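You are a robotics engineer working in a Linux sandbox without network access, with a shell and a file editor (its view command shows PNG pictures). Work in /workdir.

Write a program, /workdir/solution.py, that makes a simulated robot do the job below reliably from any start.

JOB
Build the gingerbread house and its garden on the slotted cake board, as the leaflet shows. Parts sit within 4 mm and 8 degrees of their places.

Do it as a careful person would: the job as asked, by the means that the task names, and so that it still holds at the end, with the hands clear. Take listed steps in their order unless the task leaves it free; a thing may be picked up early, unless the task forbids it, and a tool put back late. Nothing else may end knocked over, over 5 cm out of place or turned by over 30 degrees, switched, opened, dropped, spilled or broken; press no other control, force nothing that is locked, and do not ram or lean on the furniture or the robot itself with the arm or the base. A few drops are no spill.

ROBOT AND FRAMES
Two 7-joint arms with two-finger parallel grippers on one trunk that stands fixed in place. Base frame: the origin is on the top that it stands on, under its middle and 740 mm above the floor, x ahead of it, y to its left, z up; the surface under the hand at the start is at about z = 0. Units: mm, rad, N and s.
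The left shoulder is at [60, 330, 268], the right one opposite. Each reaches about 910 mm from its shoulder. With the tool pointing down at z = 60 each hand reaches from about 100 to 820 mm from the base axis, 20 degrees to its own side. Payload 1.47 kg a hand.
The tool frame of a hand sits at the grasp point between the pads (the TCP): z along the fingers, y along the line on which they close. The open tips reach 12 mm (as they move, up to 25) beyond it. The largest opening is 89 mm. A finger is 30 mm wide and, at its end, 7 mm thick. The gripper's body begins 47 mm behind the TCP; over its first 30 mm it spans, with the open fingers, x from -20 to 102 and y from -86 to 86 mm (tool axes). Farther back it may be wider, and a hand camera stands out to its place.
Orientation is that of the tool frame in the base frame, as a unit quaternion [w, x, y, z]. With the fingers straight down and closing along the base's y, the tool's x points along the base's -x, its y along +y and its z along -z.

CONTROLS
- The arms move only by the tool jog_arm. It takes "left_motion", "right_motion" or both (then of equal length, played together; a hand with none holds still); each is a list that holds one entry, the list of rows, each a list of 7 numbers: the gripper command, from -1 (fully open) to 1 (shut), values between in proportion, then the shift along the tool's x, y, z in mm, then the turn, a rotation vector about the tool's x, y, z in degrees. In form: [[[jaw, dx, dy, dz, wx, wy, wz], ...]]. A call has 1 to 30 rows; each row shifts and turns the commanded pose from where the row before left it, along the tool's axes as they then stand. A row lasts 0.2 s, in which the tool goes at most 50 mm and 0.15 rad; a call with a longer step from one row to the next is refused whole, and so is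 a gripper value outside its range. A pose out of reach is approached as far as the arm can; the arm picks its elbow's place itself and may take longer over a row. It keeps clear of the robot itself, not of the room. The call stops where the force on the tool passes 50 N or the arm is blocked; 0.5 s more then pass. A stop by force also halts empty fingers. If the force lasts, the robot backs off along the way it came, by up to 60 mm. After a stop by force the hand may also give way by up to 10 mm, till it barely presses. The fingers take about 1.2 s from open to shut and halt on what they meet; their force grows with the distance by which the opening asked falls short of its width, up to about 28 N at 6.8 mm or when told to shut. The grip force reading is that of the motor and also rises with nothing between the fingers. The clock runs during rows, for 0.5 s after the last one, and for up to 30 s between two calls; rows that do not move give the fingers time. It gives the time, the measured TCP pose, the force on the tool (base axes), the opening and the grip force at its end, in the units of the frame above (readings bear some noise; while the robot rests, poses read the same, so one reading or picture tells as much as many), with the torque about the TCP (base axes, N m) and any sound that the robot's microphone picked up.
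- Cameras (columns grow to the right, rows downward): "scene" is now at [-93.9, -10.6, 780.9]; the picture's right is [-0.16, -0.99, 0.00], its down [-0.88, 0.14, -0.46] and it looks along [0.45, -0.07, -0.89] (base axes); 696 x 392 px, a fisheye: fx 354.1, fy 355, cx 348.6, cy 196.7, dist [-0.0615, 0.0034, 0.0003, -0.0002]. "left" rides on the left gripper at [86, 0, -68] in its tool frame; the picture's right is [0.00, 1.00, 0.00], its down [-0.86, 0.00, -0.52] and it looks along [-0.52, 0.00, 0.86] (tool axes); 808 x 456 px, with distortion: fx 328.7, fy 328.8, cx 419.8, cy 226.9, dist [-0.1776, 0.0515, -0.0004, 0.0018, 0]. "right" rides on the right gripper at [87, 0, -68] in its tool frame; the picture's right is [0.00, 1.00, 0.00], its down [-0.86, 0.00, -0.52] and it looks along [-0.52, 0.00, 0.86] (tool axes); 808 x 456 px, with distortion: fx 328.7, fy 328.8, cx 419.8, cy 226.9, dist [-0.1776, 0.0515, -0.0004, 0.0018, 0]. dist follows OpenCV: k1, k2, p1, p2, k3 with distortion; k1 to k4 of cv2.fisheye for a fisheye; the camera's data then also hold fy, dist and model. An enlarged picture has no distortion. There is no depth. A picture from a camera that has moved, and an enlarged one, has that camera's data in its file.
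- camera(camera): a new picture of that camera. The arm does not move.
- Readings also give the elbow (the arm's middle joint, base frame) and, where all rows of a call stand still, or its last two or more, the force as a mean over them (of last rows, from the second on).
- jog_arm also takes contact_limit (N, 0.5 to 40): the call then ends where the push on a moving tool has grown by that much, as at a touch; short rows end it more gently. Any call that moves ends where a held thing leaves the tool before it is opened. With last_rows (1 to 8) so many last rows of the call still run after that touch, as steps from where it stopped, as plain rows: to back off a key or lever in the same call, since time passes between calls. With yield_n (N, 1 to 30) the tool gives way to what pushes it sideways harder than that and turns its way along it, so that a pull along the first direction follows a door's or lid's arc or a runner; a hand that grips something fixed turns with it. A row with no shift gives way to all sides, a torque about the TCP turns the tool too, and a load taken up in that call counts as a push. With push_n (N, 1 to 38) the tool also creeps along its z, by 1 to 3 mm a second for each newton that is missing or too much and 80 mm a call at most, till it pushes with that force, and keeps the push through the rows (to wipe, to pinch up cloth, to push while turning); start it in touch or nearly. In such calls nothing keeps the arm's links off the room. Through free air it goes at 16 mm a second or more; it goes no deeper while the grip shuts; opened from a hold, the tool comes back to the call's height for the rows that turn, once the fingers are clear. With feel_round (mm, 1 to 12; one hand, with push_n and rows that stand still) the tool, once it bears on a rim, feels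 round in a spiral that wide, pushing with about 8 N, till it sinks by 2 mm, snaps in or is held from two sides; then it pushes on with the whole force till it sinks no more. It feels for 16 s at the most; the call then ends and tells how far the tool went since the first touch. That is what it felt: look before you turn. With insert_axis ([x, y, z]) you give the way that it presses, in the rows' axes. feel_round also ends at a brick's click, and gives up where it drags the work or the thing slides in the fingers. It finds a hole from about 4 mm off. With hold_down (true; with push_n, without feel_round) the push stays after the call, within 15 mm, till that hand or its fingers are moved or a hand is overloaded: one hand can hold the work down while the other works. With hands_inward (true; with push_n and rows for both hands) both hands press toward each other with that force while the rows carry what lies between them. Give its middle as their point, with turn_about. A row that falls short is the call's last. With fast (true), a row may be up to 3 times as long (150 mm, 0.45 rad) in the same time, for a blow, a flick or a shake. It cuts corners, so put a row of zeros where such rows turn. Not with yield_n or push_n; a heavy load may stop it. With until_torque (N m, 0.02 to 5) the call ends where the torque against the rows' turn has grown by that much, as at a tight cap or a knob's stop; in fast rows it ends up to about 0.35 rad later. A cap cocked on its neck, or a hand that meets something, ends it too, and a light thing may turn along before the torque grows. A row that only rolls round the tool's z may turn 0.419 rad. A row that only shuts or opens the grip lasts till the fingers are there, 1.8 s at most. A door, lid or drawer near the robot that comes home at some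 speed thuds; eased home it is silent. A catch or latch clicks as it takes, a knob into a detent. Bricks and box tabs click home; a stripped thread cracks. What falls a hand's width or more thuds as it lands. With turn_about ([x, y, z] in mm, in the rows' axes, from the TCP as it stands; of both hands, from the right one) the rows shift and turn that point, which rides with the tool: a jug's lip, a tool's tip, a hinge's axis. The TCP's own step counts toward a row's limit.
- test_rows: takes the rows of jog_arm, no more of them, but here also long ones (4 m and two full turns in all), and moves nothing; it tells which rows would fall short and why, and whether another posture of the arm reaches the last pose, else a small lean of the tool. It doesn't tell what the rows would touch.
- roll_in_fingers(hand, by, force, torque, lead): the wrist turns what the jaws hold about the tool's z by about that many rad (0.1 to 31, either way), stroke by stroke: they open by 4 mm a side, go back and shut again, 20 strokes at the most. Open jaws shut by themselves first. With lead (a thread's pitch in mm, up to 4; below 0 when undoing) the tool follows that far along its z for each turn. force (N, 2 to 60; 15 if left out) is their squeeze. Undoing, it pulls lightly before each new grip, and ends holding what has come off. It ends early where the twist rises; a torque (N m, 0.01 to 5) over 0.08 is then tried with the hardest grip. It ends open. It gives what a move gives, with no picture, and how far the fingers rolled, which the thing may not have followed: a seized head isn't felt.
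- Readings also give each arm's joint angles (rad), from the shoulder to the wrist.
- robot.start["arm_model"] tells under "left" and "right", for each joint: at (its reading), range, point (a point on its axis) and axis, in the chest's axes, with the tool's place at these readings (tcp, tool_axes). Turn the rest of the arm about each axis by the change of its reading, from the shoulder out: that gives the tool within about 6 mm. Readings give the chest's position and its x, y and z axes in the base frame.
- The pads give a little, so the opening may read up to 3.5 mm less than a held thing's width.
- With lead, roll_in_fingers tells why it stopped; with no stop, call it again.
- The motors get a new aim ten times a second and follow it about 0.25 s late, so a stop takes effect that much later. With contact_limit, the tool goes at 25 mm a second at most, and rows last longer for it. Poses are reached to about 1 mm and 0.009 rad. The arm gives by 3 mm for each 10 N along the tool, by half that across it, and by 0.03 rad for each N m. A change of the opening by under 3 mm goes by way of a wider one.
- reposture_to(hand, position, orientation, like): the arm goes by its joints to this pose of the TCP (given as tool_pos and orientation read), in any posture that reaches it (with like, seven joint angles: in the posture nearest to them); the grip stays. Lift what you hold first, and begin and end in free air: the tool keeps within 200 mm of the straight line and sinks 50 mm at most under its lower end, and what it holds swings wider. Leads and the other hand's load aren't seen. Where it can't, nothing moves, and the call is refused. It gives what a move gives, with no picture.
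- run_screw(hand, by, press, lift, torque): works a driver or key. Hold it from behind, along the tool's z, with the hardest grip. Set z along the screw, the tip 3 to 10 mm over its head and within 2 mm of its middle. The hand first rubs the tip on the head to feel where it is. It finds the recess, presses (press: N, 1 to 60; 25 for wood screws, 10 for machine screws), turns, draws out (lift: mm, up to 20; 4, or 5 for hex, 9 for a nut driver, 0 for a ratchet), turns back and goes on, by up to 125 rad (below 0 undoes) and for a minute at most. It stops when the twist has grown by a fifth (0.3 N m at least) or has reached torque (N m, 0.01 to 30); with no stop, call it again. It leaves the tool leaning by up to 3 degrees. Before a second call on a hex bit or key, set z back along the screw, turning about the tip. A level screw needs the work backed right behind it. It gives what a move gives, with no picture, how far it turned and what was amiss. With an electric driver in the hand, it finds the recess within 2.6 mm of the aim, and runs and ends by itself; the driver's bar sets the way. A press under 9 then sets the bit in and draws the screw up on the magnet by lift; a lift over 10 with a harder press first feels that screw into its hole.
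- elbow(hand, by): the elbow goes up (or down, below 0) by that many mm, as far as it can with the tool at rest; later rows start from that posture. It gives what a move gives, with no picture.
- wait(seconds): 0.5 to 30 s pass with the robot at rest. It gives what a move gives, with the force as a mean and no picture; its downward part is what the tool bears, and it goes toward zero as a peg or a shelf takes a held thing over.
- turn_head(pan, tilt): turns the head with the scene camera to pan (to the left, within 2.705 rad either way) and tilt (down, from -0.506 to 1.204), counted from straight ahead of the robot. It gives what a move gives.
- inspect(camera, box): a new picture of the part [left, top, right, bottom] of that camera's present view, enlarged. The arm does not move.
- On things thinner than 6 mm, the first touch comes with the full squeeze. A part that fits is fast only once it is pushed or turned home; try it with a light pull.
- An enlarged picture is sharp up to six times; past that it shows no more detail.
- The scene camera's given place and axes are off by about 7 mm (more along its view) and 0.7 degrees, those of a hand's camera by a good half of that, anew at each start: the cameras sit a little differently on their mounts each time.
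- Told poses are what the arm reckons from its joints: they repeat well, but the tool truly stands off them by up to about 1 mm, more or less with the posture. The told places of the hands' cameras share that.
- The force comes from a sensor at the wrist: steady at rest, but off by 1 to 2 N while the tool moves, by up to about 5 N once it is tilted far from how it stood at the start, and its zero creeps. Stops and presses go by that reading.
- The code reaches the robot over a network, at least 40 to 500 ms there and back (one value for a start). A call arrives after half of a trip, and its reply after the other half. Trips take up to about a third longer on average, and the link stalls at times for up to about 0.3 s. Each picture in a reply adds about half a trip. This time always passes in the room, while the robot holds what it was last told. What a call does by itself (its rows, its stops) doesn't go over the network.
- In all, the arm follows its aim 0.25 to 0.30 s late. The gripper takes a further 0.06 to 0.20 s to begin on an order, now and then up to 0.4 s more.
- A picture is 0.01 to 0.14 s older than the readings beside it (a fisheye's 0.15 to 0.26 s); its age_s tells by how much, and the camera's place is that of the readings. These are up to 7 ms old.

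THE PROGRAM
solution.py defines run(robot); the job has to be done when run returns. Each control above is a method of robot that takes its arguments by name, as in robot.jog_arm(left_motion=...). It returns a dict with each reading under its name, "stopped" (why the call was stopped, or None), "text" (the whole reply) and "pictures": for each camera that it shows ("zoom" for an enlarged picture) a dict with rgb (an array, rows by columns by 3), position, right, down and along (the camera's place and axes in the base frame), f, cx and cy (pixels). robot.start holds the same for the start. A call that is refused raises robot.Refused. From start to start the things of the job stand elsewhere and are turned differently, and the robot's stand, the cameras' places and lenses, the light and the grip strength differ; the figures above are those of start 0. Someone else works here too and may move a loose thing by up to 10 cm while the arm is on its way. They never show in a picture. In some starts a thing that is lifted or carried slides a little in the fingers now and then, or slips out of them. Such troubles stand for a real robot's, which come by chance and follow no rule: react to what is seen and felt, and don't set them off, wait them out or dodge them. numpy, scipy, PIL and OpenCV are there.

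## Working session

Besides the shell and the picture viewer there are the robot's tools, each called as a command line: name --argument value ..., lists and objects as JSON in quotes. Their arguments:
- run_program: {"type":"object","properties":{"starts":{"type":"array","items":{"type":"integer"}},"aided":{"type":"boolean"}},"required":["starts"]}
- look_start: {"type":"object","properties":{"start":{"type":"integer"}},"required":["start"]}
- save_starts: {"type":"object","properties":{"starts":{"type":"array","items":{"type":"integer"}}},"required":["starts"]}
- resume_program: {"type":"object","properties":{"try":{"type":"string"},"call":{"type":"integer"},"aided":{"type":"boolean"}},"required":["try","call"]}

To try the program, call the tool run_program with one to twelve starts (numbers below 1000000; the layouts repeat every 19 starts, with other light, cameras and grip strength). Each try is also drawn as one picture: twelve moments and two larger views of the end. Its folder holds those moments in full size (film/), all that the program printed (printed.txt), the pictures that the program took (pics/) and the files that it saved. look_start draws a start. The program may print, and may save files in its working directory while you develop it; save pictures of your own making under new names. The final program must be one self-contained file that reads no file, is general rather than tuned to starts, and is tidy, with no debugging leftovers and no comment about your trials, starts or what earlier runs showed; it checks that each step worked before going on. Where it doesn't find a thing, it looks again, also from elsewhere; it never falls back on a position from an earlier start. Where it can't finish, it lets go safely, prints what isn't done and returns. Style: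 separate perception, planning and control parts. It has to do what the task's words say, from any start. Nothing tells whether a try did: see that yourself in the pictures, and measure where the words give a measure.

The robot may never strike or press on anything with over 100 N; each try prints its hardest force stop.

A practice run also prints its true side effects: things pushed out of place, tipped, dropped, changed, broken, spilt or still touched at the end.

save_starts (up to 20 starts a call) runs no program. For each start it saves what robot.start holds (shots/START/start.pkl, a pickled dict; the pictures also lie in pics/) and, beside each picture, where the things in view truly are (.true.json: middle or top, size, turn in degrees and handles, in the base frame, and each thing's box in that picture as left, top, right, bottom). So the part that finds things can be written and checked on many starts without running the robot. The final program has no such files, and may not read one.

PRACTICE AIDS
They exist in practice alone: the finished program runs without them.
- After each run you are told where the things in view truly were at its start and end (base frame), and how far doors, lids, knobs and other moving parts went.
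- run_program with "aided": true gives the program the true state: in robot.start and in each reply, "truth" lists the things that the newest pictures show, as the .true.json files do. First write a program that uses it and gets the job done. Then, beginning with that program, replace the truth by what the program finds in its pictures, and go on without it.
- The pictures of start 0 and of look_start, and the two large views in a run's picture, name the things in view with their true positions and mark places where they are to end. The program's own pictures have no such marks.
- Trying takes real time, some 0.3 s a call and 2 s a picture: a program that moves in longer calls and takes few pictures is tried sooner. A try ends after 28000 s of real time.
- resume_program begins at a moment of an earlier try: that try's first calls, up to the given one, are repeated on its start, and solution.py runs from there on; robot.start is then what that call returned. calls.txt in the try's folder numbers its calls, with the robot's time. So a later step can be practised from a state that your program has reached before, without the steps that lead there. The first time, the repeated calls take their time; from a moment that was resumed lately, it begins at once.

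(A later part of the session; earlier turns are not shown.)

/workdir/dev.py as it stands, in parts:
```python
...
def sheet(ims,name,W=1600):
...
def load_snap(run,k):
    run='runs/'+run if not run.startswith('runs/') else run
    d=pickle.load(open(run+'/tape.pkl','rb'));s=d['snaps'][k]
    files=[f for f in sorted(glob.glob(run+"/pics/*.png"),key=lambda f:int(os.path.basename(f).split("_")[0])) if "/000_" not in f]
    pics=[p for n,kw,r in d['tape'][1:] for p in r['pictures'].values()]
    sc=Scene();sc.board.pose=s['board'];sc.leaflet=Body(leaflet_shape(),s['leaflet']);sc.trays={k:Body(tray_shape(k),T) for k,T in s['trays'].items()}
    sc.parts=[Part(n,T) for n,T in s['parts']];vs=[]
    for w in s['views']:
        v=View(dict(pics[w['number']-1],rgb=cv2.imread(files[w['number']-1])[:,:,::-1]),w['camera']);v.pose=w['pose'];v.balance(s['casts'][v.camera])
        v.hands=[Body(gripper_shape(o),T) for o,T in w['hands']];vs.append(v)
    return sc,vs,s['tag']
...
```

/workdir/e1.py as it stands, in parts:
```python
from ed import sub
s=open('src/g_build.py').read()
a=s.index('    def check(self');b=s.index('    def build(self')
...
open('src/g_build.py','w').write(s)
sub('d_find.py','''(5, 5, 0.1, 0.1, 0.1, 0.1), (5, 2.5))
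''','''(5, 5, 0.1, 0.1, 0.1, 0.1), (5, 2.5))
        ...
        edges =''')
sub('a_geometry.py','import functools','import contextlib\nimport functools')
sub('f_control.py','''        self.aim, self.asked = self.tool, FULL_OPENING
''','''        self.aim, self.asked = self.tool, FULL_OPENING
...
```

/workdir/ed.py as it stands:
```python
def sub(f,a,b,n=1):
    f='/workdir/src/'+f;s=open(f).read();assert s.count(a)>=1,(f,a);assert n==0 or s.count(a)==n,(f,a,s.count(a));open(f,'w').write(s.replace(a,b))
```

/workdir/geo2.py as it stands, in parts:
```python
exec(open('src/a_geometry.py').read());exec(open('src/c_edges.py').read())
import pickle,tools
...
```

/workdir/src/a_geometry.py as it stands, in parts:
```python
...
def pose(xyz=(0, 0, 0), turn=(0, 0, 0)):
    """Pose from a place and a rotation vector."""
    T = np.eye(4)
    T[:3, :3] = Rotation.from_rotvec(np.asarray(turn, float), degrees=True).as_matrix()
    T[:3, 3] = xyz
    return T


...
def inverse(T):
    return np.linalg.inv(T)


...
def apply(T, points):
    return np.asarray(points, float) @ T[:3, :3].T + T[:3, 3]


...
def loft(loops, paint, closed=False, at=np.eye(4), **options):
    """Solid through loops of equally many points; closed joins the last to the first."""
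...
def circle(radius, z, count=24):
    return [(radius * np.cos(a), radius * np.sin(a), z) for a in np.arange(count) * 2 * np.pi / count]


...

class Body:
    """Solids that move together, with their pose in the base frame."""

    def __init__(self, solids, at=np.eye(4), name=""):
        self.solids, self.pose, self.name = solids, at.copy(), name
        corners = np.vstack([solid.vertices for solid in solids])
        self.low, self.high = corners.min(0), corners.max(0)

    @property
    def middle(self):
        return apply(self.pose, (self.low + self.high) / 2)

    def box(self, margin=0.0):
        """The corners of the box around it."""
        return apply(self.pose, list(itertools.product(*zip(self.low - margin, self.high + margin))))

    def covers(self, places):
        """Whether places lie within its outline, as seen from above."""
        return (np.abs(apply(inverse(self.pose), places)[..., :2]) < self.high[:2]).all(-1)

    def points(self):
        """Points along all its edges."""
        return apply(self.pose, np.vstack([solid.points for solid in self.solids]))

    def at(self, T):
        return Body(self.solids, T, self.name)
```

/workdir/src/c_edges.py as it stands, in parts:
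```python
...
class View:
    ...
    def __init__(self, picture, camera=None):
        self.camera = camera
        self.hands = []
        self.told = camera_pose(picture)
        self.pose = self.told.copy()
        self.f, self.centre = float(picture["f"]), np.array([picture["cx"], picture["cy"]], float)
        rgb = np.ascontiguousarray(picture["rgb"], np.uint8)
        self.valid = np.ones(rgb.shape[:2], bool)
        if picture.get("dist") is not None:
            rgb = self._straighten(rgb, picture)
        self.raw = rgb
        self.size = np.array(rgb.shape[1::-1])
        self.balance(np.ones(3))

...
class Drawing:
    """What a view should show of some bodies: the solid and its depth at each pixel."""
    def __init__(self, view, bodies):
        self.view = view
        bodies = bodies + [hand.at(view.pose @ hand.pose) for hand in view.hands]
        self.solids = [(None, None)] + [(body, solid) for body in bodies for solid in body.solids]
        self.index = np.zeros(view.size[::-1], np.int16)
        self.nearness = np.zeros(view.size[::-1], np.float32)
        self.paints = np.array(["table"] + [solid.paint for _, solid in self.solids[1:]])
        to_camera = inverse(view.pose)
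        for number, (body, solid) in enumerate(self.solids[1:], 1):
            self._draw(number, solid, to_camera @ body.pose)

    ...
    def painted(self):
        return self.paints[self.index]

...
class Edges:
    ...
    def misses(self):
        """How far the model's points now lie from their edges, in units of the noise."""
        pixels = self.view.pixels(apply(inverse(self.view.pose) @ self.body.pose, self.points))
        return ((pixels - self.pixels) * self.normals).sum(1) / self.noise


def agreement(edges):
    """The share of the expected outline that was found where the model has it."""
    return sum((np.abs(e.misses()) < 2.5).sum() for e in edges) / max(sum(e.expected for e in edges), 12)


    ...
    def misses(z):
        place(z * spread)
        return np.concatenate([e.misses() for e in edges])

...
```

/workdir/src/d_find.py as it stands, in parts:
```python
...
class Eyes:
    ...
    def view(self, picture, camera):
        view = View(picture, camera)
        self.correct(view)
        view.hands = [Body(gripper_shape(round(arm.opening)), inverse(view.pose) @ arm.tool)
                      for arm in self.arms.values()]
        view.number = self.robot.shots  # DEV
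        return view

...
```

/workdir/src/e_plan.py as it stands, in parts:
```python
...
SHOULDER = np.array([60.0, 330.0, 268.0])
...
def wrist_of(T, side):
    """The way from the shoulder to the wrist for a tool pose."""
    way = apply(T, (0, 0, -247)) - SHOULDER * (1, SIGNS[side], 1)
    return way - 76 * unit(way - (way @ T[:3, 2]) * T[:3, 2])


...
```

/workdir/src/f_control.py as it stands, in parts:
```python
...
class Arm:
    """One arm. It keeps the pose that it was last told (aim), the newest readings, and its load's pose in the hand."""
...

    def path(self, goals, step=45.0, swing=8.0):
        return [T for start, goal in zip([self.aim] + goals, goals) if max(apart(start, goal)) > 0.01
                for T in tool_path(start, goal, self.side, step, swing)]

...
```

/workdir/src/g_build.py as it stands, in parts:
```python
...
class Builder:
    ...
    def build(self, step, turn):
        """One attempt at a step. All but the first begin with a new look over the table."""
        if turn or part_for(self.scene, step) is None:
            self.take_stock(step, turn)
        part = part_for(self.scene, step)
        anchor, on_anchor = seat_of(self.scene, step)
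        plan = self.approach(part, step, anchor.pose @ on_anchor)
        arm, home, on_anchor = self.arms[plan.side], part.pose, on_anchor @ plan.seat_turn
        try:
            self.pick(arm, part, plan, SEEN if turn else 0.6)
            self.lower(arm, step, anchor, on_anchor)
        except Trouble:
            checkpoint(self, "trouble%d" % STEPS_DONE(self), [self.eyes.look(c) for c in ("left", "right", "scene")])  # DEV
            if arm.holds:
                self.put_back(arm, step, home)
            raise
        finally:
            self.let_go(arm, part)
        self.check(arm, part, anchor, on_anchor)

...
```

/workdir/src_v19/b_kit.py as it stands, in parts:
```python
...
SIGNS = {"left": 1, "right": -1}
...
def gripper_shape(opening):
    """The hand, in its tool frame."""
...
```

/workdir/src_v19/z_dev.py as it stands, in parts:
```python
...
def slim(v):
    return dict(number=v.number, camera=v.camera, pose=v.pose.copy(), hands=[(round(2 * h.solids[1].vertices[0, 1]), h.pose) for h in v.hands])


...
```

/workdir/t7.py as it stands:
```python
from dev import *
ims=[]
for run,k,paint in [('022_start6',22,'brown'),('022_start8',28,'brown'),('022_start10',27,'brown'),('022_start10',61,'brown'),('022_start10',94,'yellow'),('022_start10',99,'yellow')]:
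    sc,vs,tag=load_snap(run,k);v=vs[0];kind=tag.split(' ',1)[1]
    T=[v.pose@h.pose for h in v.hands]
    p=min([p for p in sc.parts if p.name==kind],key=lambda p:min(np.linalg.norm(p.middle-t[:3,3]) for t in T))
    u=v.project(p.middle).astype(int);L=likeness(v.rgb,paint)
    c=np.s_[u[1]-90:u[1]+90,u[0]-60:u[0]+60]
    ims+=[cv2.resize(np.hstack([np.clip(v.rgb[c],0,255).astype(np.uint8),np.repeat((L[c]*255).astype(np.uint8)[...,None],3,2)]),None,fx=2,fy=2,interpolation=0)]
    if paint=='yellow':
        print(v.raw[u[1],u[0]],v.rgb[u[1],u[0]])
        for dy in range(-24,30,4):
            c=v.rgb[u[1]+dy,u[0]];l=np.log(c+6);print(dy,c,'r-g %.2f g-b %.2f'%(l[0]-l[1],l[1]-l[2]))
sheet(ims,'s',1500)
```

View /workdir/v/s.png

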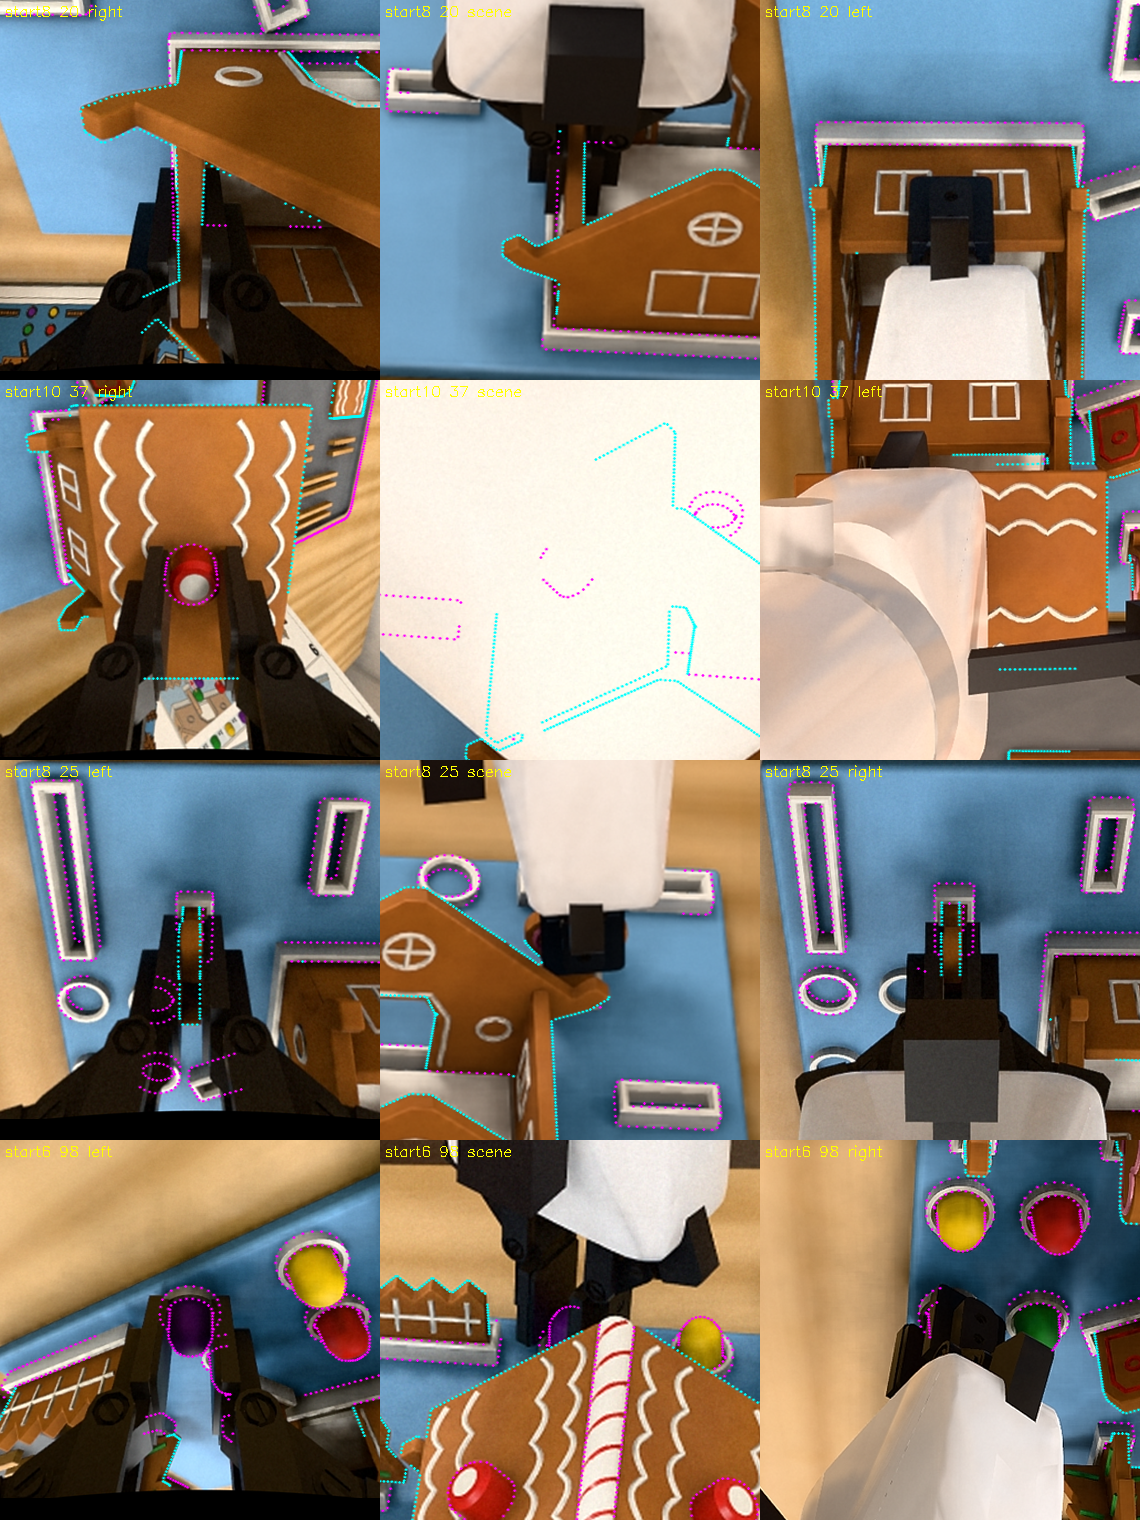

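```bash
cd /workdir && python3 - <<'EOF'
from ed import sub
sub('a_geometry.py','''class Body:
''','''def rod(start, end, radius, paint):
    axis = np.asarray(end) - start
    lean = Rotation.align_vectors([axis], [(0, 0, 1)])[0].as_rotvec(degrees=True)
    ends = [circle(radius, z, 10) for z in (-radius / 2, np.linalg.norm(axis) + radius / 2)]
    return loft(ends, paint, at=pose(start, lean), spacing=1000)


class Body:
''')
sub('f_control.py','''    def path(self, goals''','''    def body(self):
        """The hand and the arm's links as they stand, for what they hide."""
        tool, shoulder = self.tool, SHOULDER * (1, SIGNS[self.side], 1)
        joints = [shoulder, self.readings[self.side + "_elbow"], shoulder + wrist_of(tool, self.side)]
        joints = [*apply(inverse(tool), joints), (0, 0, -247), (0, 0, -165)]
        links = [rod(a, b, 48, "shell") for a, b in zip(joints, joints[1:])]
        return Body(gripper_shape(round(self.opening)) + links, tool)

    def path(self, goals''')
sub('d_find.py','''        view.hands = [Body(gripper_shape(round(arm.opening)), inverse(view.pose) @ arm.tool)
                      for arm in self.arms.values()]
''','''        view.arms = [body.at(inverse(view.pose) @ body.pose) for body in map(Arm.body, self.arms.values())]
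''')
sub('c_edges.py','self.hands = []','self.arms = []')
sub('c_edges.py','[hand.at(view.pose @ hand.pose) for hand in view.hands]','[arm.at(view.pose @ arm.pose) for arm in view.arms]')
sub('c_edges.py','''    """The share of the expected outline that was found where the model has it."""
    return sum((np.abs(e.misses()) < 2.5).sum() for e in edges) / max(sum(e.expected for e in edges), 12)''',
'''    """The share of the expected outline that was found where the model has it; a third if none can be seen."""
    return (2 + sum((np.abs(e.misses()) < 2.5).sum() for e in edges)) / (6 + sum(e.expected for e in edges))''')
sub('z_dev.py','hands=[(round(2 * h.solids[1].vertices[0, 1]), h.pose) for h in v.hands])','call=v.call)')
sub('d_find.py','        view.number = self.robot.shots  # DEV\n','        view.number, view.call = self.robot.shots, len(self.robot.tape) - 1  # DEV\n')
s=open('dev.py').read()
s=s.replace("""        v.hands=[Body(gripper_shape(o),T) for o,T in w['hands']];vs.append(v)""",
"""        n=[i for i,(_,_,r) in enumerate(d['tape']) if i for p in r['pictures']][w['number']-1]
        rd={}
        for _,_,r in d['tape'][:n+1]: rd.update({k:x for k,x in r.items() if x is not None})
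        v.arms=[b.at(inverse(v.pose)@b.pose) for b in (Arm(None,side,rd).body() for side in SIGNS)];vs.append(v)""").replace('v.hands','v.arms')
open('dev.py','w').write(s)
EOF
sed -i 's/\.hands/.arms/' t9.py t7.py; python3 -c "
import scipy;print(scipy.__version__)
from dev import *
ims=[]
for run,k in [('022_start10',37),('022_start6',37),('022_start8',25),('022_start6',98)]:
    sc,vs,tag=load_snap(run,k)
    for v in vs[1:]:
        m=(Drawing(v,[]).painted()=='shell').astype(np.uint8);im=v.raw.copy()
        cv2.drawContours(im,cv2.findContours(m,cv2.RETR_LIST,cv2.CHAIN_APPROX_NONE)[0],-1,(255,0,255),2);ims.append(cv2.resize(im,(640,360)))
sc,vs,tag=load_snap('022_start10',0)
for v in vs[2:4]:
        m=(Drawing(v,[]).painted()=='shell').astype(np.uint8);im=v.raw.copy()
        cv2.drawContours(im,cv2.findContours(m,cv2.RETR_LIST,cv2.CHAIN_APPROX_NONE)[0],-1,(255,0,255),2);ims.append(cv2.resize(im,(640,360)))
sheet(ims,'s',1300)
"
```

```text
1.16.1
```

View /workdir/v/s.png

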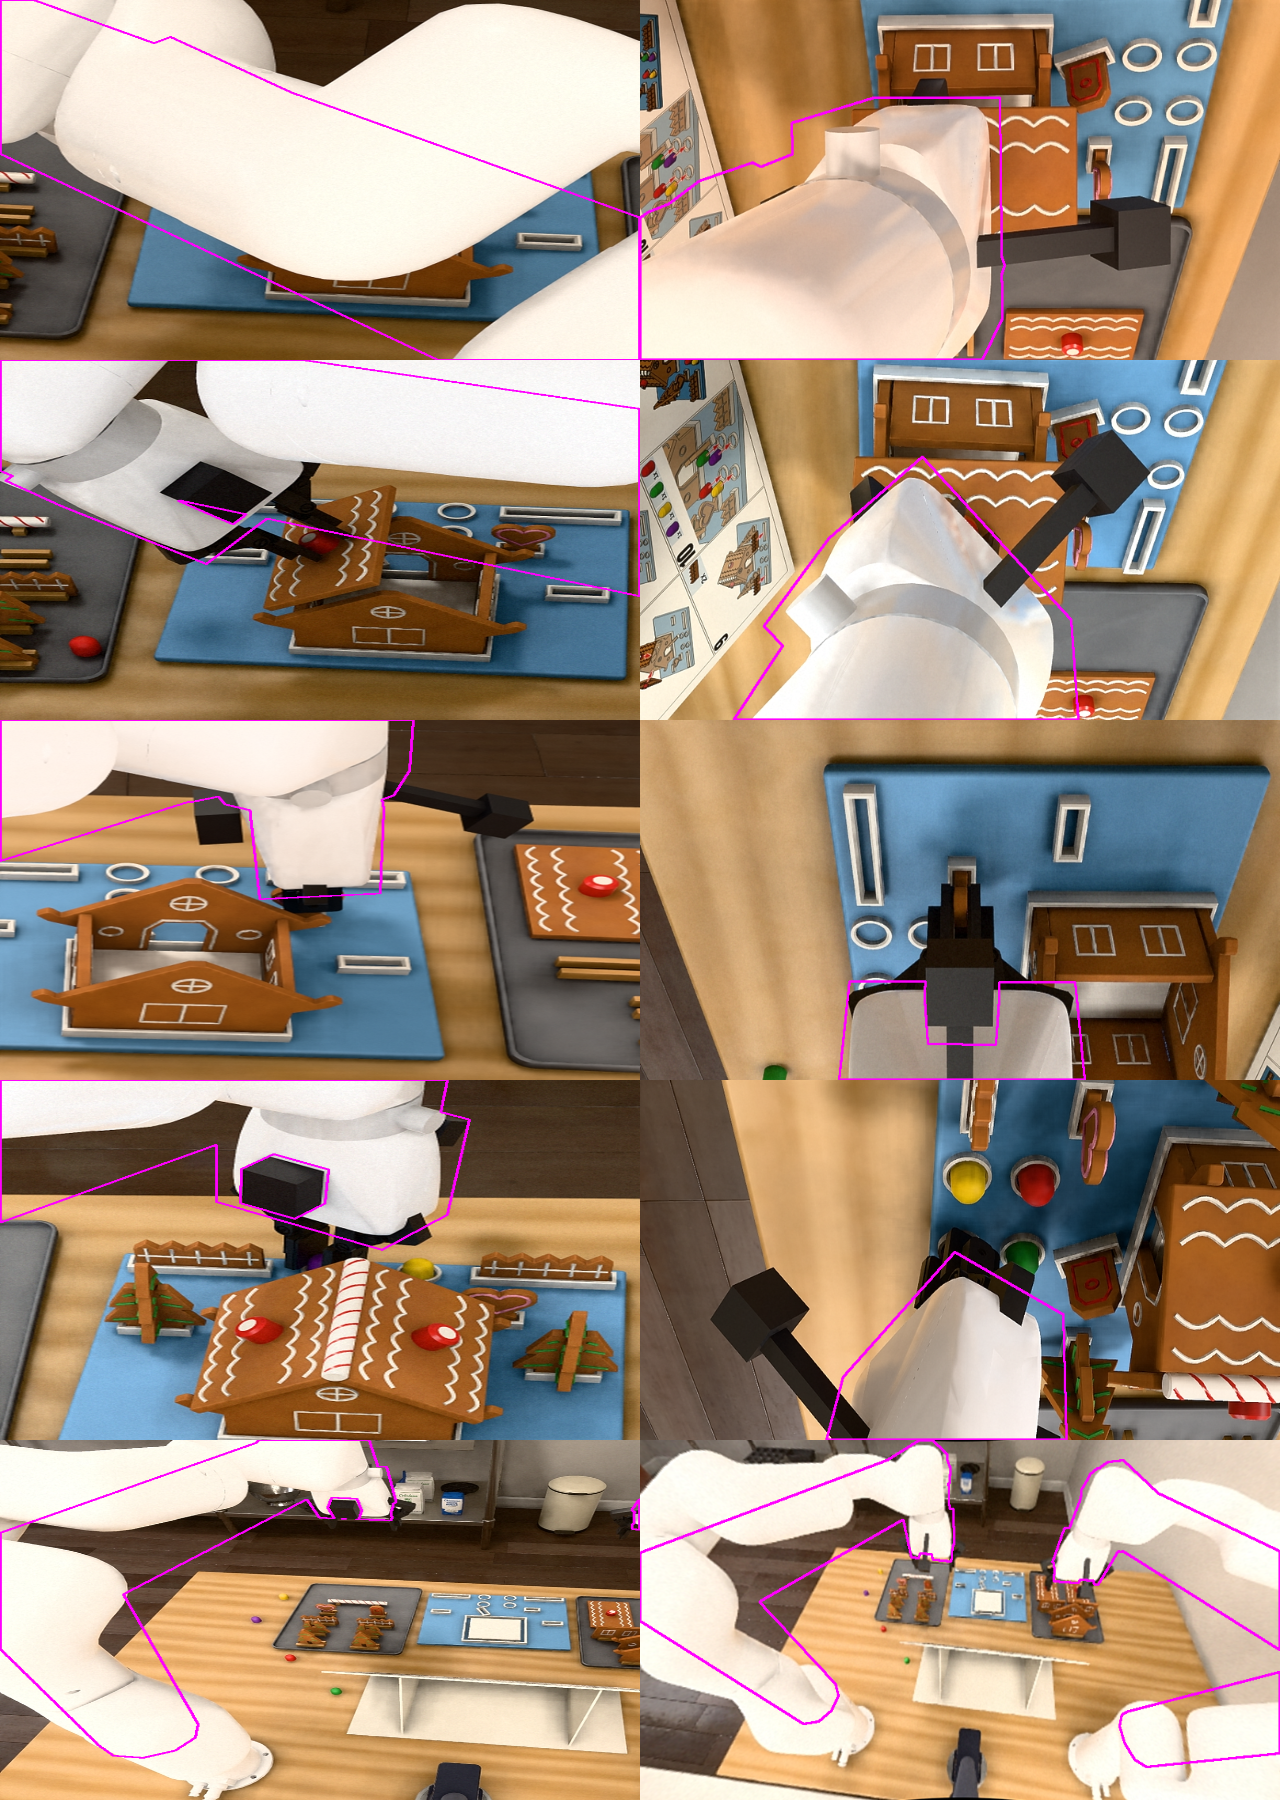

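```bash
cd /workdir && python3 - <<'EOF'
from ed import sub
sub('f_control.py','''        joints = [shoulder, self.readings[self.side + "_elbow"], shoulder + wrist_of(tool, self.side)]
        joints = [*apply(inverse(tool), joints), (0, 0, -247), (0, 0, -165)]
''','''        elbow, wrist = np.array(self.readings[self.side + "_elbow"]), shoulder + wrist_of(tool, self.side)
        joints = [*apply(inverse(tool), [shoulder, elbow + (0, 0, 55), wrist + (0, 0, 30)]), (0, 0, -247), (0, 0, -165)]
''')
sub('g_build.py','SEEN if turn else 0.6)','SEEN if turn else 0.45)')
EOF
python3 -c "
from dev import *
ims=[]
for run,k in [('022_start10',37),('022_start6',37),('022_start8',25),('022_start1',37)]:
    sc,vs,tag=load_snap(run,k)
    for v in vs[1:2]:
        m=(Drawing(v,[]).painted()=='shell').astype(np.uint8);im=v.raw.copy()
        cv2.drawContours(im,cv2.findContours(m,cv2.RETR_LIST,cv2.CHAIN_APPROX_NONE)[0],-1,(255,0,255),2);ims.append(cv2.resize(im,(480,270)))
sc,vs,tag=load_snap('022_start10',0)
for v in vs[2:4]:
        m=(Drawing(v,[]).painted()=='shell').astype(np.uint8);im=v.raw.copy()
        cv2.drawContours(im,cv2.findContours(m,cv2.RETR_LIST,cv2.CHAIN_APPROX_NONE)[0],-1,(255,0,255),2);ims.append(cv2.resize(im,(480,270)))
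sheet(ims,'s',1500)
"; python3 build.py
```

```text
(no output)
```

View /workdir/v/s.png

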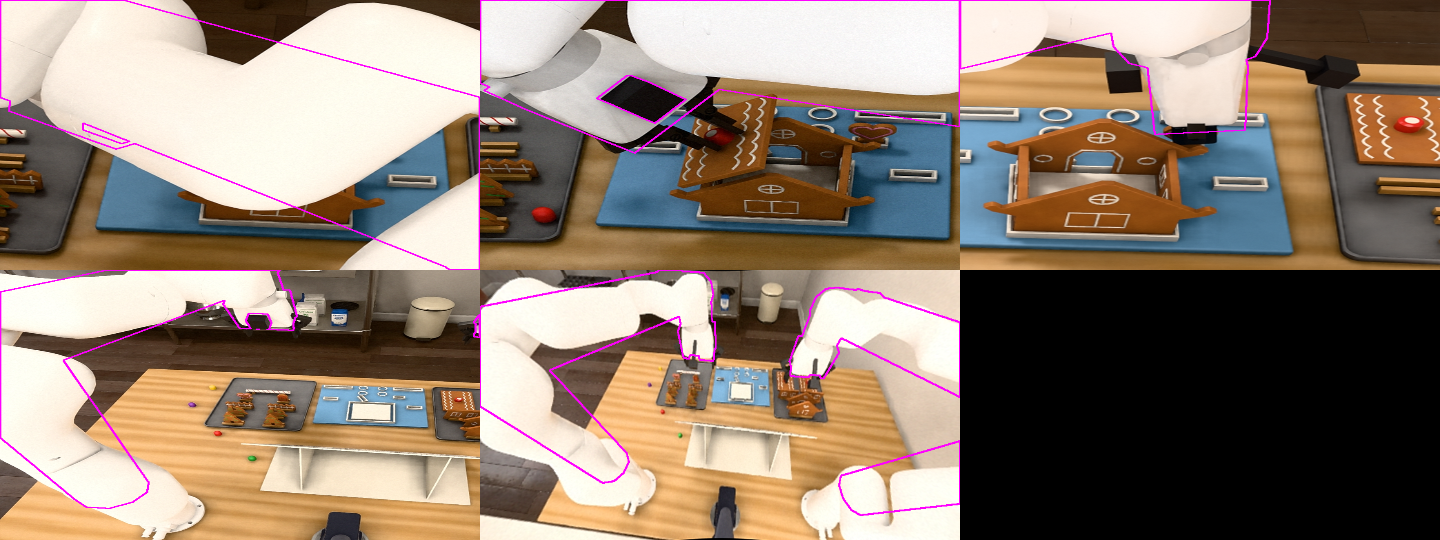

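run_program --starts '[106,108,109,110,112,113,100,107]' --aided true

```text
start 106: the program ran to its end; ended at 674 s after 473 calls; force stops 0; side effects: none; picture: runs/023_start106/film.png
truly, at the start (base frame, mm): slotted cake board middle [538.0, 1.0, 12.0], turned 89.0 degrees; gingerbread door gable middle [470.0, -286.0, 56.0], turned 91.0 degrees; gingerbread window gable middle [425.0, -287.0, 56.0], turned 91.0 degrees; gingerbread side wall middle [516.0, -341.0, 34.0], turned 91.0 degrees; gingerbread roof panel middle [617.0, -339.0, 15.0], turned 91.0 degrees; gingerbread tree foot middle [485.0, 255.0, 35.0], turned 90.0 degrees; gingerbread tree top middle [440.0, 255.0, 43.0], turned 90.0 degrees; gingerbread fence middle [530.0, 251.0, 23.0], turned 90.0 degrees; gingerbread side wall middle [514.0, -229.0, 34.0], turned 91.0 degrees; gingerbread roof panel middle [615.0, -227.0, 15.0], turned 91.0 degrees; gingerbread tree foot middle [485.0, 355.0, 35.0], turned 90.0 degrees; gingerbread tree top middle [440.0, 355.0, 43.0], turned 90.0 degrees; gingerbread fence middle [530.0, 359.0, 23.0], turned 90.0 degrees; gingerbread door middle [575.0, 255.0, 28.0], turned 90.0 degrees; gingerbread heart middle [575.0, 355.0, 27.0], turned 90.0 degrees; peppermint stick middle [623.0, 305.0, 17.0], turned 0.0 degrees
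truly, at the end (base frame, mm): slotted cake board middle [538.0, 1.0, 12.0], turned 89.0 degrees; gingerbread door gable middle [535.0, 1.0, 64.0], turned 89.0 degrees; gingerbread window gable middle [442.0, 2.0, 64.0], turned 89.0 degrees; gingerbread roof panel middle [489.0, -39.0, 101.0], turned 89.0 degrees; gingerbread tree foot middle [522.0, -107.0, 43.0], turned 89.0 degrees; gingerbread tree top middle [522.0, -106.0, 63.0], turned 180.0 degrees; gingerbread fence middle [633.0, -94.0, 31.0], turned 89.0 degrees; gingerbread side wall middle [488.0, -50.0, 42.0], turned 0.0 degrees; gingerbread roof panel middle [490.0, 41.0, 101.0], turned 89.0 degrees; gingerbread tree foot middle [560.0, 108.0, 43.0], turned -91.0 degrees; gingerbread tree top middle [560.0, 109.0, 63.0], turned -1.0 degrees; gingerbread fence middle [636.0, 93.0, 31.0], turned -91.0 degrees; gingerbread door middle [565.0, 25.0, 36.0], turned -156.0 degrees; gingerbread heart middle [580.0, -70.0, 35.0], turned -91.0 degrees; peppermint stick middle [489.0, 1.0, 126.0], turned -91.0 degrees; red gumdrop middle [601.0, -26.0, 22.0], turned 5.0 degrees
The house and its garden are built.

start 108: the program ran to its end; ended at 733 s after 450 calls; force stops 0; side effects: none; picture: runs/023_start108/film.png
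truly, at the start (base frame, mm): slotted cake board middle [493.0, 10.0, 12.0], turned 87.0 degrees; gingerbread door gable middle [430.0, -274.0, 56.0], turned 89.0 degrees; gingerbread window gable middle [385.0, -274.0, 56.0], turned 89.0 degrees; gingerbread side wall middle [474.0, -331.0, 34.0], turned 89.0 degrees; gingerbread roof panel middle [575.0, -332.0, 15.0], turned 89.0 degrees; gingerbread tree foot middle [443.0, 246.0, 35.0], turned 90.0 degrees; gingerbread tree top middle [398.0, 246.0, 43.0], turned 90.0 degrees; gingerbread fence middle [488.0, 241.0, 23.0], turned 90.0 degrees; gingerbread side wall middle [476.0, -219.0, 34.0], turned 89.0 degrees; gingerbread roof panel middle [577.0, -220.0, 15.0], turned 89.0 degrees; gingerbread tree foot middle [443.0, 346.0, 35.0], turned 90.0 degrees; gingerbread tree top middle [398.0, 346.0, 43.0], turned 90.0 degrees; gingerbread fence middle [488.0, 349.0, 23.0], turned 90.0 degrees; gingerbread door middle [533.0, 245.0, 28.0], turned 90.0 degrees; gingerbread heart middle [533.0, 345.0, 27.0], turned 90.0 degrees; peppermint stick middle [581.0, 295.0, 17.0], turned 0.0 degrees
truly, at the end (base frame, mm): slotted cake board middle [493.0, 10.0, 12.0], turned 87.0 degrees; gingerbread door gable middle [490.0, 10.0, 64.0], turned 88.0 degrees; gingerbread window gable middle [397.0, 15.0, 64.0], turned 88.0 degrees; gingerbread side wall middle [445.0, 64.0, 42.0], turned -3.0 degrees; gingerbread roof panel middle [441.0, -27.0, 101.0], turned 87.0 degrees; gingerbread tree foot middle [473.0, -97.0, 43.0], turned 87.0 degrees; gingerbread tree top middle [472.0, -97.0, 63.0], turned 177.0 degrees; gingerbread fence middle [585.0, -88.0, 31.0], turned 87.0 degrees; gingerbread side wall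 middle [441.0, -39.0, 42.0], turned -2.0 degrees; gingerbread roof panel middle [444.0, 52.0, 101.0], turned 87.0 degrees; gingerbread tree foot middle [518.0, 117.0, 43.0], turned -93.0 degrees; gingerbread tree top middle [518.0, 117.0, 63.0], turned -3.0 degrees; gingerbread fence middle [593.0, 100.0, 31.0], turned -93.0 degrees; gingerbread door middle [521.0, 34.0, 36.0], turned -158.0 degrees; gingerbread heart middle [533.0, -62.0, 35.0], turned -93.0 degrees; peppermint stick middle [444.0, 12.0, 126.0], turned 87.0 degrees
RETRY it is not where it was
RETRY it is not where it was
RETRY it is not where it was
RETRY it is not where it was
Stopped at the yellow gumdrop: it is not where it was. Not done: yellow gumdrop, purple gumdrop.

start 109: the program ran to its end; ended at 652 s after 455 calls; force stops 0; side effects: none; picture: runs/023_start109/film.png
truly, at the start (base frame, mm): slotted cake board middle [568.0, -52.0, 12.0], turned 90.0 degrees; gingerbread door gable middle [485.0, -335.0, 56.0], turned 90.0 degrees; gingerbread window gable middle [440.0, -335.0, 56.0], turned 90.0 degrees; gingerbread side wall middle [530.0, -391.0, 34.0], turned 90.0 degrees; gingerbread roof panel middle [631.0, -391.0, 15.0], turned 90.0 degrees; gingerbread tree foot middle [485.0, 205.0, 35.0], turned 90.0 degrees; gingerbread tree top middle [440.0, 205.0, 43.0], turned 90.0 degrees; gingerbread fence middle [530.0, 201.0, 23.0], turned 90.0 degrees; gingerbread side wall middle [530.0, -279.0, 34.0], turned 90.0 degrees; gingerbread roof panel middle [631.0, -279.0, 15.0], turned 90.0 degrees; gingerbread tree foot middle [485.0, 305.0, 35.0], turned 90.0 degrees; gingerbread tree top middle [440.0, 305.0, 43.0], turned 90.0 degrees;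 gingerbread fence middle [530.0, 309.0, 23.0], turned 90.0 degrees; gingerbread door middle [575.0, 205.0, 28.0], turned 90.0 degrees; gingerbread heart middle [575.0, 305.0, 27.0], turned 90.0 degrees; peppermint stick middle [623.0, 255.0, 17.0], turned 1.0 degrees
truly, at the end (base frame, mm): slotted cake board middle [568.0, -52.0, 12.0], turned 90.0 degrees; gingerbread door gable middle [565.0, -52.0, 64.0], turned -90.0 degrees; gingerbread window gable middle [472.0, -52.0, 64.0], turned -90.0 degrees; gingerbread roof panel middle [521.0, -92.0, 101.0], turned 90.0 degrees; gingerbread tree foot middle [553.0, -160.0, 43.0], turned 91.0 degrees; gingerbread tree top middle [553.0, -160.0, 63.0], turned -179.0 degrees; gingerbread fence middle [664.0, -146.0, 31.0], turned 90.0 degrees; gingerbread side wall middle [519.0, -103.0, 42.0], turned 0.0 degrees; gingerbread roof panel middle [519.0, -12.0, 101.0], turned 90.0 degrees; gingerbread tree foot middle [588.0, 56.0, 43.0], turned -90.0 degrees; gingerbread tree top middle [589.0, 56.0, 63.0], turned 180.0 degrees; gingerbread fence middle [664.0, 42.0, 31.0], turned 90.0 degrees; gingerbread door middle [595.0, -27.0, 36.0], turned -155.0 degrees; gingerbread heart middle [612.0, -122.0, 35.0], turned 90.0 degrees; peppermint stick middle [518.0, -52.0, 126.0], turned 90.0 degrees; red gumdrop middle [631.0, -78.0, 22.0], turned -7.0 degrees
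The house and its garden are built.

start 110: the program ran to its end; ended at 594 s after 451 calls; force stops 0; side effects: none; picture: runs/023_start110/film.png
truly, at the start (base frame, mm): slotted cake board middle [508.0, 12.0, 12.0], turned 86.0 degrees; gingerbread door gable middle [417.0, -275.0, 56.0], turned 87.0 degrees; gingerbread window gable middle [372.0, -272.0, 56.0], turned 87.0 degrees; gingerbread side wall middle [459.0, -333.0, 34.0], turned 87.0 degrees; gingerbread roof panel middle [560.0, -337.0, 15.0], turned 87.0 degrees; gingerbread tree foot middle [435.0, 255.0, 35.0], turned 90.0 degrees; gingerbread tree top middle [390.0, 255.0, 43.0], turned 90.0 degrees; gingerbread fence middle [480.0, 251.0, 23.0], turned 90.0 degrees; gingerbread side wall middle [464.0, -221.0, 34.0], turned 87.0 degrees; gingerbread roof panel middle [565.0, -226.0, 15.0], turned 87.0 degrees; gingerbread tree foot middle [435.0, 355.0, 35.0], turned 90.0 degrees; gingerbread tree top middle [390.0, 355.0, 43.0], turned 90.0 degrees; gingerbread fence middle [480.0, 359.0, 23.0], turned 90.0 degrees; gingerbread door middle [525.0, 255.0, 28.0], turned 90.0 degrees; gingerbread heart middle [525.0, 355.0, 27.0], turned 90.0 degrees; peppermint stick middle [573.0, 305.0, 17.0], turned 180.0 degrees
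truly, at the end (base frame, mm): slotted cake board middle [508.0, 12.0, 12.0], turned 86.0 degrees; gingerbread door gable middle [504.0, 12.0, 64.0], turned 86.0 degrees; gingerbread window gable middle [411.0, 19.0, 64.0], turned 86.0 degrees; gingerbread roof panel middle [455.0, -24.0, 101.0], turned 86.0 degrees; gingerbread tree foot middle [484.0, -95.0, 43.0], turned 86.0 degrees; gingerbread tree top middle [484.0, -95.0, 63.0], turned 177.0 degrees; gingerbread fence middle [597.0, -89.0, 31.0], turned 86.0 degrees; gingerbread side wall middle [454.0, -36.0, 42.0], turned -4.0 degrees; gingerbread roof panel middle [460.0, 55.0, 101.0], turned 86.0 degrees; gingerbread tree foot middle [535.0, 118.0, 43.0], turned -94.0 degrees; gingerbread tree top middle [535.0, 118.0, 63.0], turned -5.0 degrees; gingerbread fence middle [610.0, 99.0, 31.0], turned -94.0 degrees; gingerbread door middle [535.0, 35.0, 36.0], turned -159.0 degrees; gingerbread heart middle [546.0, -61.0, 35.0], turned -94.0 degrees; peppermint stick middle [458.0, 16.0, 126.0], turned -94.0 degrees; red gumdrop middle [568.0, -19.0, 22.0], turned 77.0 degrees
The house and its garden are built.

start 112: the program ran to its end; ended at 746 s after 448 calls; force stops 0; side effects: none; picture: runs/023_start112/film.png
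truly, at the start (base frame, mm): slotted cake board middle [455.0, -77.0, 12.0], turned 92.0 degrees; gingerbread door gable middle [379.0, -358.0, 56.0], turned 90.0 degrees; gingerbread window gable middle [334.0, -358.0, 56.0], turned 90.0 degrees; gingerbread side wall middle [424.0, -414.0, 34.0], turned 90.0 degrees; gingerbread roof panel middle [525.0, -414.0, 15.0], turned 90.0 degrees; gingerbread tree foot middle [385.0, 155.0, 35.0], turned 90.0 degrees; gingerbread tree top middle [340.0, 155.0, 43.0], turned 90.0 degrees; gingerbread fence middle [430.0, 151.0, 23.0], turned 90.0 degrees; gingerbread side wall middle [424.0, -302.0, 34.0], turned 90.0 degrees; gingerbread roof panel middle [525.0, -302.0, 15.0], turned 90.0 degrees; gingerbread tree foot middle [385.0, 255.0, 35.0], turned 90.0 degrees; gingerbread tree top middle [340.0, 255.0, 43.0], turned 90.0 degrees; gingerbread fence middle [430.0, 259.0, 23.0], turned 90.0 degrees; gingerbread door middle [475.0, 155.0, 28.0], turned 90.0 degrees; gingerbread heart middle [475.0, 255.0, 27.0], turned 90.0 degrees; peppermint stick middle [523.0, 205.0, 17.0], turned 1.0 degrees
truly, at the end (base frame, mm): slotted cake board middle [455.0, -77.0, 12.0], turned 92.0 degrees; gingerbread door gable middle [452.0, -78.0, 64.0], turned -88.0 degrees; gingerbread window gable middle [359.0, -81.0, 64.0], turned -88.0 degrees; gingerbread roof panel middle [407.0, -119.0, 101.0], turned 92.0 degrees; gingerbread tree foot middle [445.0, -186.0, 43.0], turned 92.0 degrees; gingerbread tree top middle [445.0, -186.0, 63.0], turned -177.0 degrees; gingerbread fence middle [555.0, -168.0, 31.0], turned 92.0 degrees; gingerbread side wall middle [407.0, -131.0, 42.0], turned 2.0 degrees; gingerbread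 roof panel middle [404.0, -40.0, 101.0], turned 92.0 degrees; gingerbread tree foot middle [471.0, 31.0, 43.0], turned 92.0 degrees; gingerbread tree top middle [471.0, 31.0, 63.0], turned -178.0 degrees; gingerbread fence middle [547.0, 20.0, 31.0], turned 92.0 degrees; gingerbread door middle [481.0, -51.0, 36.0], turned -153.0 degrees; gingerbread heart middle [501.0, -146.0, 35.0], turned 92.0 degrees; peppermint stick middle [405.0, -80.0, 126.0], turned 92.0 degrees; red gumdrop middle [519.0, -100.0, 22.0], turned 163.0 degrees
RETRY it is not where it was
RETRY it is not where it was
RETRY it is not where it was
RETRY it is not where it was
Stopped at the yellow gumdrop: it is not where it was. Not done: yellow gumdrop, purple gumdrop.

start 113: the program ran to its end; ended at 591 s after 451 calls; force stops 0; side effects: none; picture: runs/023_start113/film.png
truly, at the start (base frame, mm): slotted cake board middle [532.0, -32.0, 12.0], turned 90.0 degrees; gingerbread door gable middle [427.0, -348.0, 56.0], turned 93.0 degrees; gingerbread window gable middle [382.0, -350.0, 56.0], turned 93.0 degrees; gingerbread side wall middle [475.0, -401.0, 34.0], turned 93.0 degrees; gingerbread roof panel middle [575.0, -396.0, 15.0], turned 93.0 degrees; gingerbread tree foot middle [442.0, 201.0, 35.0], turned 90.0 degrees; gingerbread tree top middle [397.0, 201.0, 43.0], turned 90.0 degrees; gingerbread fence middle [487.0, 197.0, 23.0], turned 90.0 degrees; gingerbread side wall middle [468.0, -289.0, 34.0], turned 93.0 degrees; gingerbread roof panel middle [569.0, -284.0, 15.0], turned 93.0 degrees; gingerbread tree foot middle [442.0, 301.0, 35.0], turned 90.0 degrees; gingerbread tree top middle [397.0, 301.0, 43.0], turned 90.0 degrees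; gingerbread fence middle [487.0, 305.0, 23.0], turned 90.0 degrees; gingerbread door middle [532.0, 200.0, 28.0], turned 90.0 degrees; gingerbread heart middle [532.0, 300.0, 27.0], turned 90.0 degrees; peppermint stick middle [580.0, 250.0, 17.0], turned 0.0 degrees
truly, at the end (base frame, mm): slotted cake board middle [532.0, -32.0, 12.0], turned 90.0 degrees; gingerbread door gable middle [529.0, -32.0, 64.0], turned -90.0 degrees; gingerbread window gable middle [436.0, -32.0, 64.0], turned -89.0 degrees; gingerbread roof panel middle [483.0, -72.0, 101.0], turned 90.0 degrees; gingerbread tree foot middle [518.0, -140.0, 43.0], turned 91.0 degrees; gingerbread tree top middle [518.0, -140.0, 63.0], turned -179.0 degrees; gingerbread fence middle [629.0, -125.0, 31.0], turned 91.0 degrees; gingerbread side wall middle [483.0, -83.0, 42.0], turned 0.0 degrees; gingerbread roof panel middle [482.0, 8.0, 101.0], turned 90.0 degrees; gingerbread tree foot middle [552.0, 76.0, 43.0], turned 90.0 degrees; gingerbread tree top middle [552.0, 76.0, 63.0], turned 180.0 degrees; gingerbread fence middle [628.0, 63.0, 31.0], turned 90.0 degrees; gingerbread door middle [558.0, -7.0, 36.0], turned -154.0 degrees; gingerbread heart middle [576.0, -101.0, 35.0], turned 91.0 degrees; peppermint stick middle [483.0, -32.0, 126.0], turned -90.0 degrees; red gumdrop middle [595.0, -57.0, 22.0], turned -33.0 degrees
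The house and its garden are built.

start 100: the program ran to its end; ended at 712 s after 449 calls; force stops 0; side effects: none; picture: runs/023_start100/film.png
truly, at the start (base frame, mm): slotted cake board middle [539.0, -49.0, 12.0], turned 89.0 degrees; gingerbread door gable middle [471.0, -340.0, 56.0], turned 91.0 degrees; gingerbread window gable middle [426.0, -341.0, 56.0], turned 91.0 degrees; gingerbread side wall middle [517.0, -395.0, 34.0], turned 91.0 degrees; gingerbread roof panel middle [618.0, -394.0, 15.0], turned 91.0 degrees; gingerbread tree foot middle [485.0, 205.0, 35.0], turned 90.0 degrees; gingerbread tree top middle [440.0, 205.0, 43.0], turned 90.0 degrees; gingerbread fence middle [530.0, 201.0, 23.0], turned 90.0 degrees; gingerbread side wall middle [515.0, -283.0, 34.0], turned 91.0 degrees; gingerbread roof panel middle [616.0, -282.0, 15.0], turned 91.0 degrees; gingerbread tree foot middle [485.0, 305.0, 35.0], turned 90.0 degrees; gingerbread tree top middle [440.0, 305.0, 43.0], turned 90.0 degrees; gingerbread fence middle [530.0, 309.0, 23.0], turned 90.0 degrees; gingerbread door middle [575.0, 205.0, 28.0], turned 90.0 degrees; gingerbread heart middle [575.0, 305.0, 27.0], turned 90.0 degrees; peppermint stick middle [623.0, 255.0, 17.0], turned 1.0 degrees
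truly, at the end (base frame, mm): slotted cake board middle [539.0, -49.0, 12.0], turned 89.0 degrees; gingerbread door gable middle [535.0, -48.0, 64.0], turned -91.0 degrees; gingerbread window gable middle [442.0, -47.0, 64.0], turned -91.0 degrees; gingerbread roof panel middle [488.0, -87.0, 101.0], turned 89.0 degrees; gingerbread tree foot middle [522.0, -157.0, 43.0], turned 89.0 degrees; gingerbread tree top middle [521.0, -157.0, 63.0], turned 179.0 degrees; gingerbread fence middle [633.0, -145.0, 31.0], turned 89.0 degrees; gingerbread side wall middle [489.0, -99.0, 42.0], turned -1.0 degrees; gingerbread roof panel middle [489.0, -8.0, 101.0], turned 89.0 degrees; gingerbread tree foot middle [561.0, 59.0, 43.0], turned 89.0 degrees; gingerbread tree top middle [561.0, 58.0, 63.0], turned 178.0 degrees; gingerbread fence middle [636.0, 44.0, 31.0], turned 89.0 degrees; gingerbread door middle [565.0, -24.0, 36.0], turned -156.0 degrees; gingerbread heart middle [581.0, -119.0, 35.0], turned 89.0 degrees; peppermint stick middle [489.0, -48.0, 126.0], turned 89.0 degrees; red gumdrop middle [601.0, -76.0, 22.0], turned 140.0 degrees
The house and its garden are built.

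start 107: the program ran to its end; ended at 773 s after 465 calls; force stops 0; side effects: none; picture: runs/023_start107/film.png
truly, at the start (base frame, mm): slotted cake board middle [551.0, 72.0, 12.0], turned 88.0 degrees; gingerbread door gable middle [487.0, -221.0, 56.0], turned 90.0 degrees; gingerbread window gable middle [442.0, -221.0, 56.0], turned 90.0 degrees; gingerbread side wall middle [532.0, -278.0, 34.0], turned 90.0 degrees; gingerbread roof panel middle [633.0, -278.0, 15.0], turned 90.0 degrees; gingerbread tree foot middle [485.0, 305.0, 35.0], turned 90.0 degrees; gingerbread tree top middle [440.0, 305.0, 43.0], turned 90.0 degrees; gingerbread fence middle [530.0, 301.0, 23.0], turned 90.0 degrees; gingerbread side wall middle [532.0, -166.0, 34.0], turned 90.0 degrees; gingerbread roof panel middle [633.0, -166.0, 15.0], turned 90.0 degrees; gingerbread tree foot middle [485.0, 405.0, 35.0], turned 90.0 degrees; gingerbread tree top middle [440.0, 405.0, 43.0], turned 90.0 degrees; gingerbread fence middle [530.0, 409.0, 23.0], turned 90.0 degrees; gingerbread door middle [575.0, 305.0, 28.0], turned 90.0 degrees; gingerbread heart middle [575.0, 405.0, 27.0], turned 90.0 degrees; peppermint stick middle [623.0, 355.0, 17.0], turned 0.0 degrees
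truly, at the end (base frame, mm): slotted cake board middle [551.0, 72.0, 12.0], turned 88.0 degrees; gingerbread door gable middle [548.0, 72.0, 64.0], turned 88.0 degrees; gingerbread window gable middle [455.0, 76.0, 64.0], turned 88.0 degrees; gingerbread roof panel middle [500.0, 34.0, 101.0], turned 88.0 degrees; gingerbread tree foot middle [532.0, -35.0, 43.0], turned 88.0 degrees; gingerbread tree top middle [533.0, -35.0, 63.0], turned 178.0 degrees; gingerbread fence middle [644.0, -26.0, 31.0], turned 88.0 degrees; gingerbread side wall middle [500.0, 23.0, 42.0], turned -2.0 degrees; gingerbread roof panel middle [504.0, 114.0, 101.0], turned 88.0 degrees; gingerbread tree foot middle [576.0, 179.0, 43.0], turned -92.0 degrees; gingerbread tree top middle [576.0, 180.0, 63.0], turned -2.0 degrees; gingerbread fence middle [651.0, 163.0, 31.0], turned -92.0 degrees; gingerbread door middle [578.0, 96.0, 36.0], turned -157.0 degrees; gingerbread heart middle [592.0, 0.0, 35.0], turned -92.0 degrees; peppermint stick middle [501.0, 74.0, 126.0], turned -92.0 degrees; red gumdrop middle [614.0, 43.0, 22.0], turned 31.0 degrees
RETRY it is not where it was
The house and its garden are built.
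```

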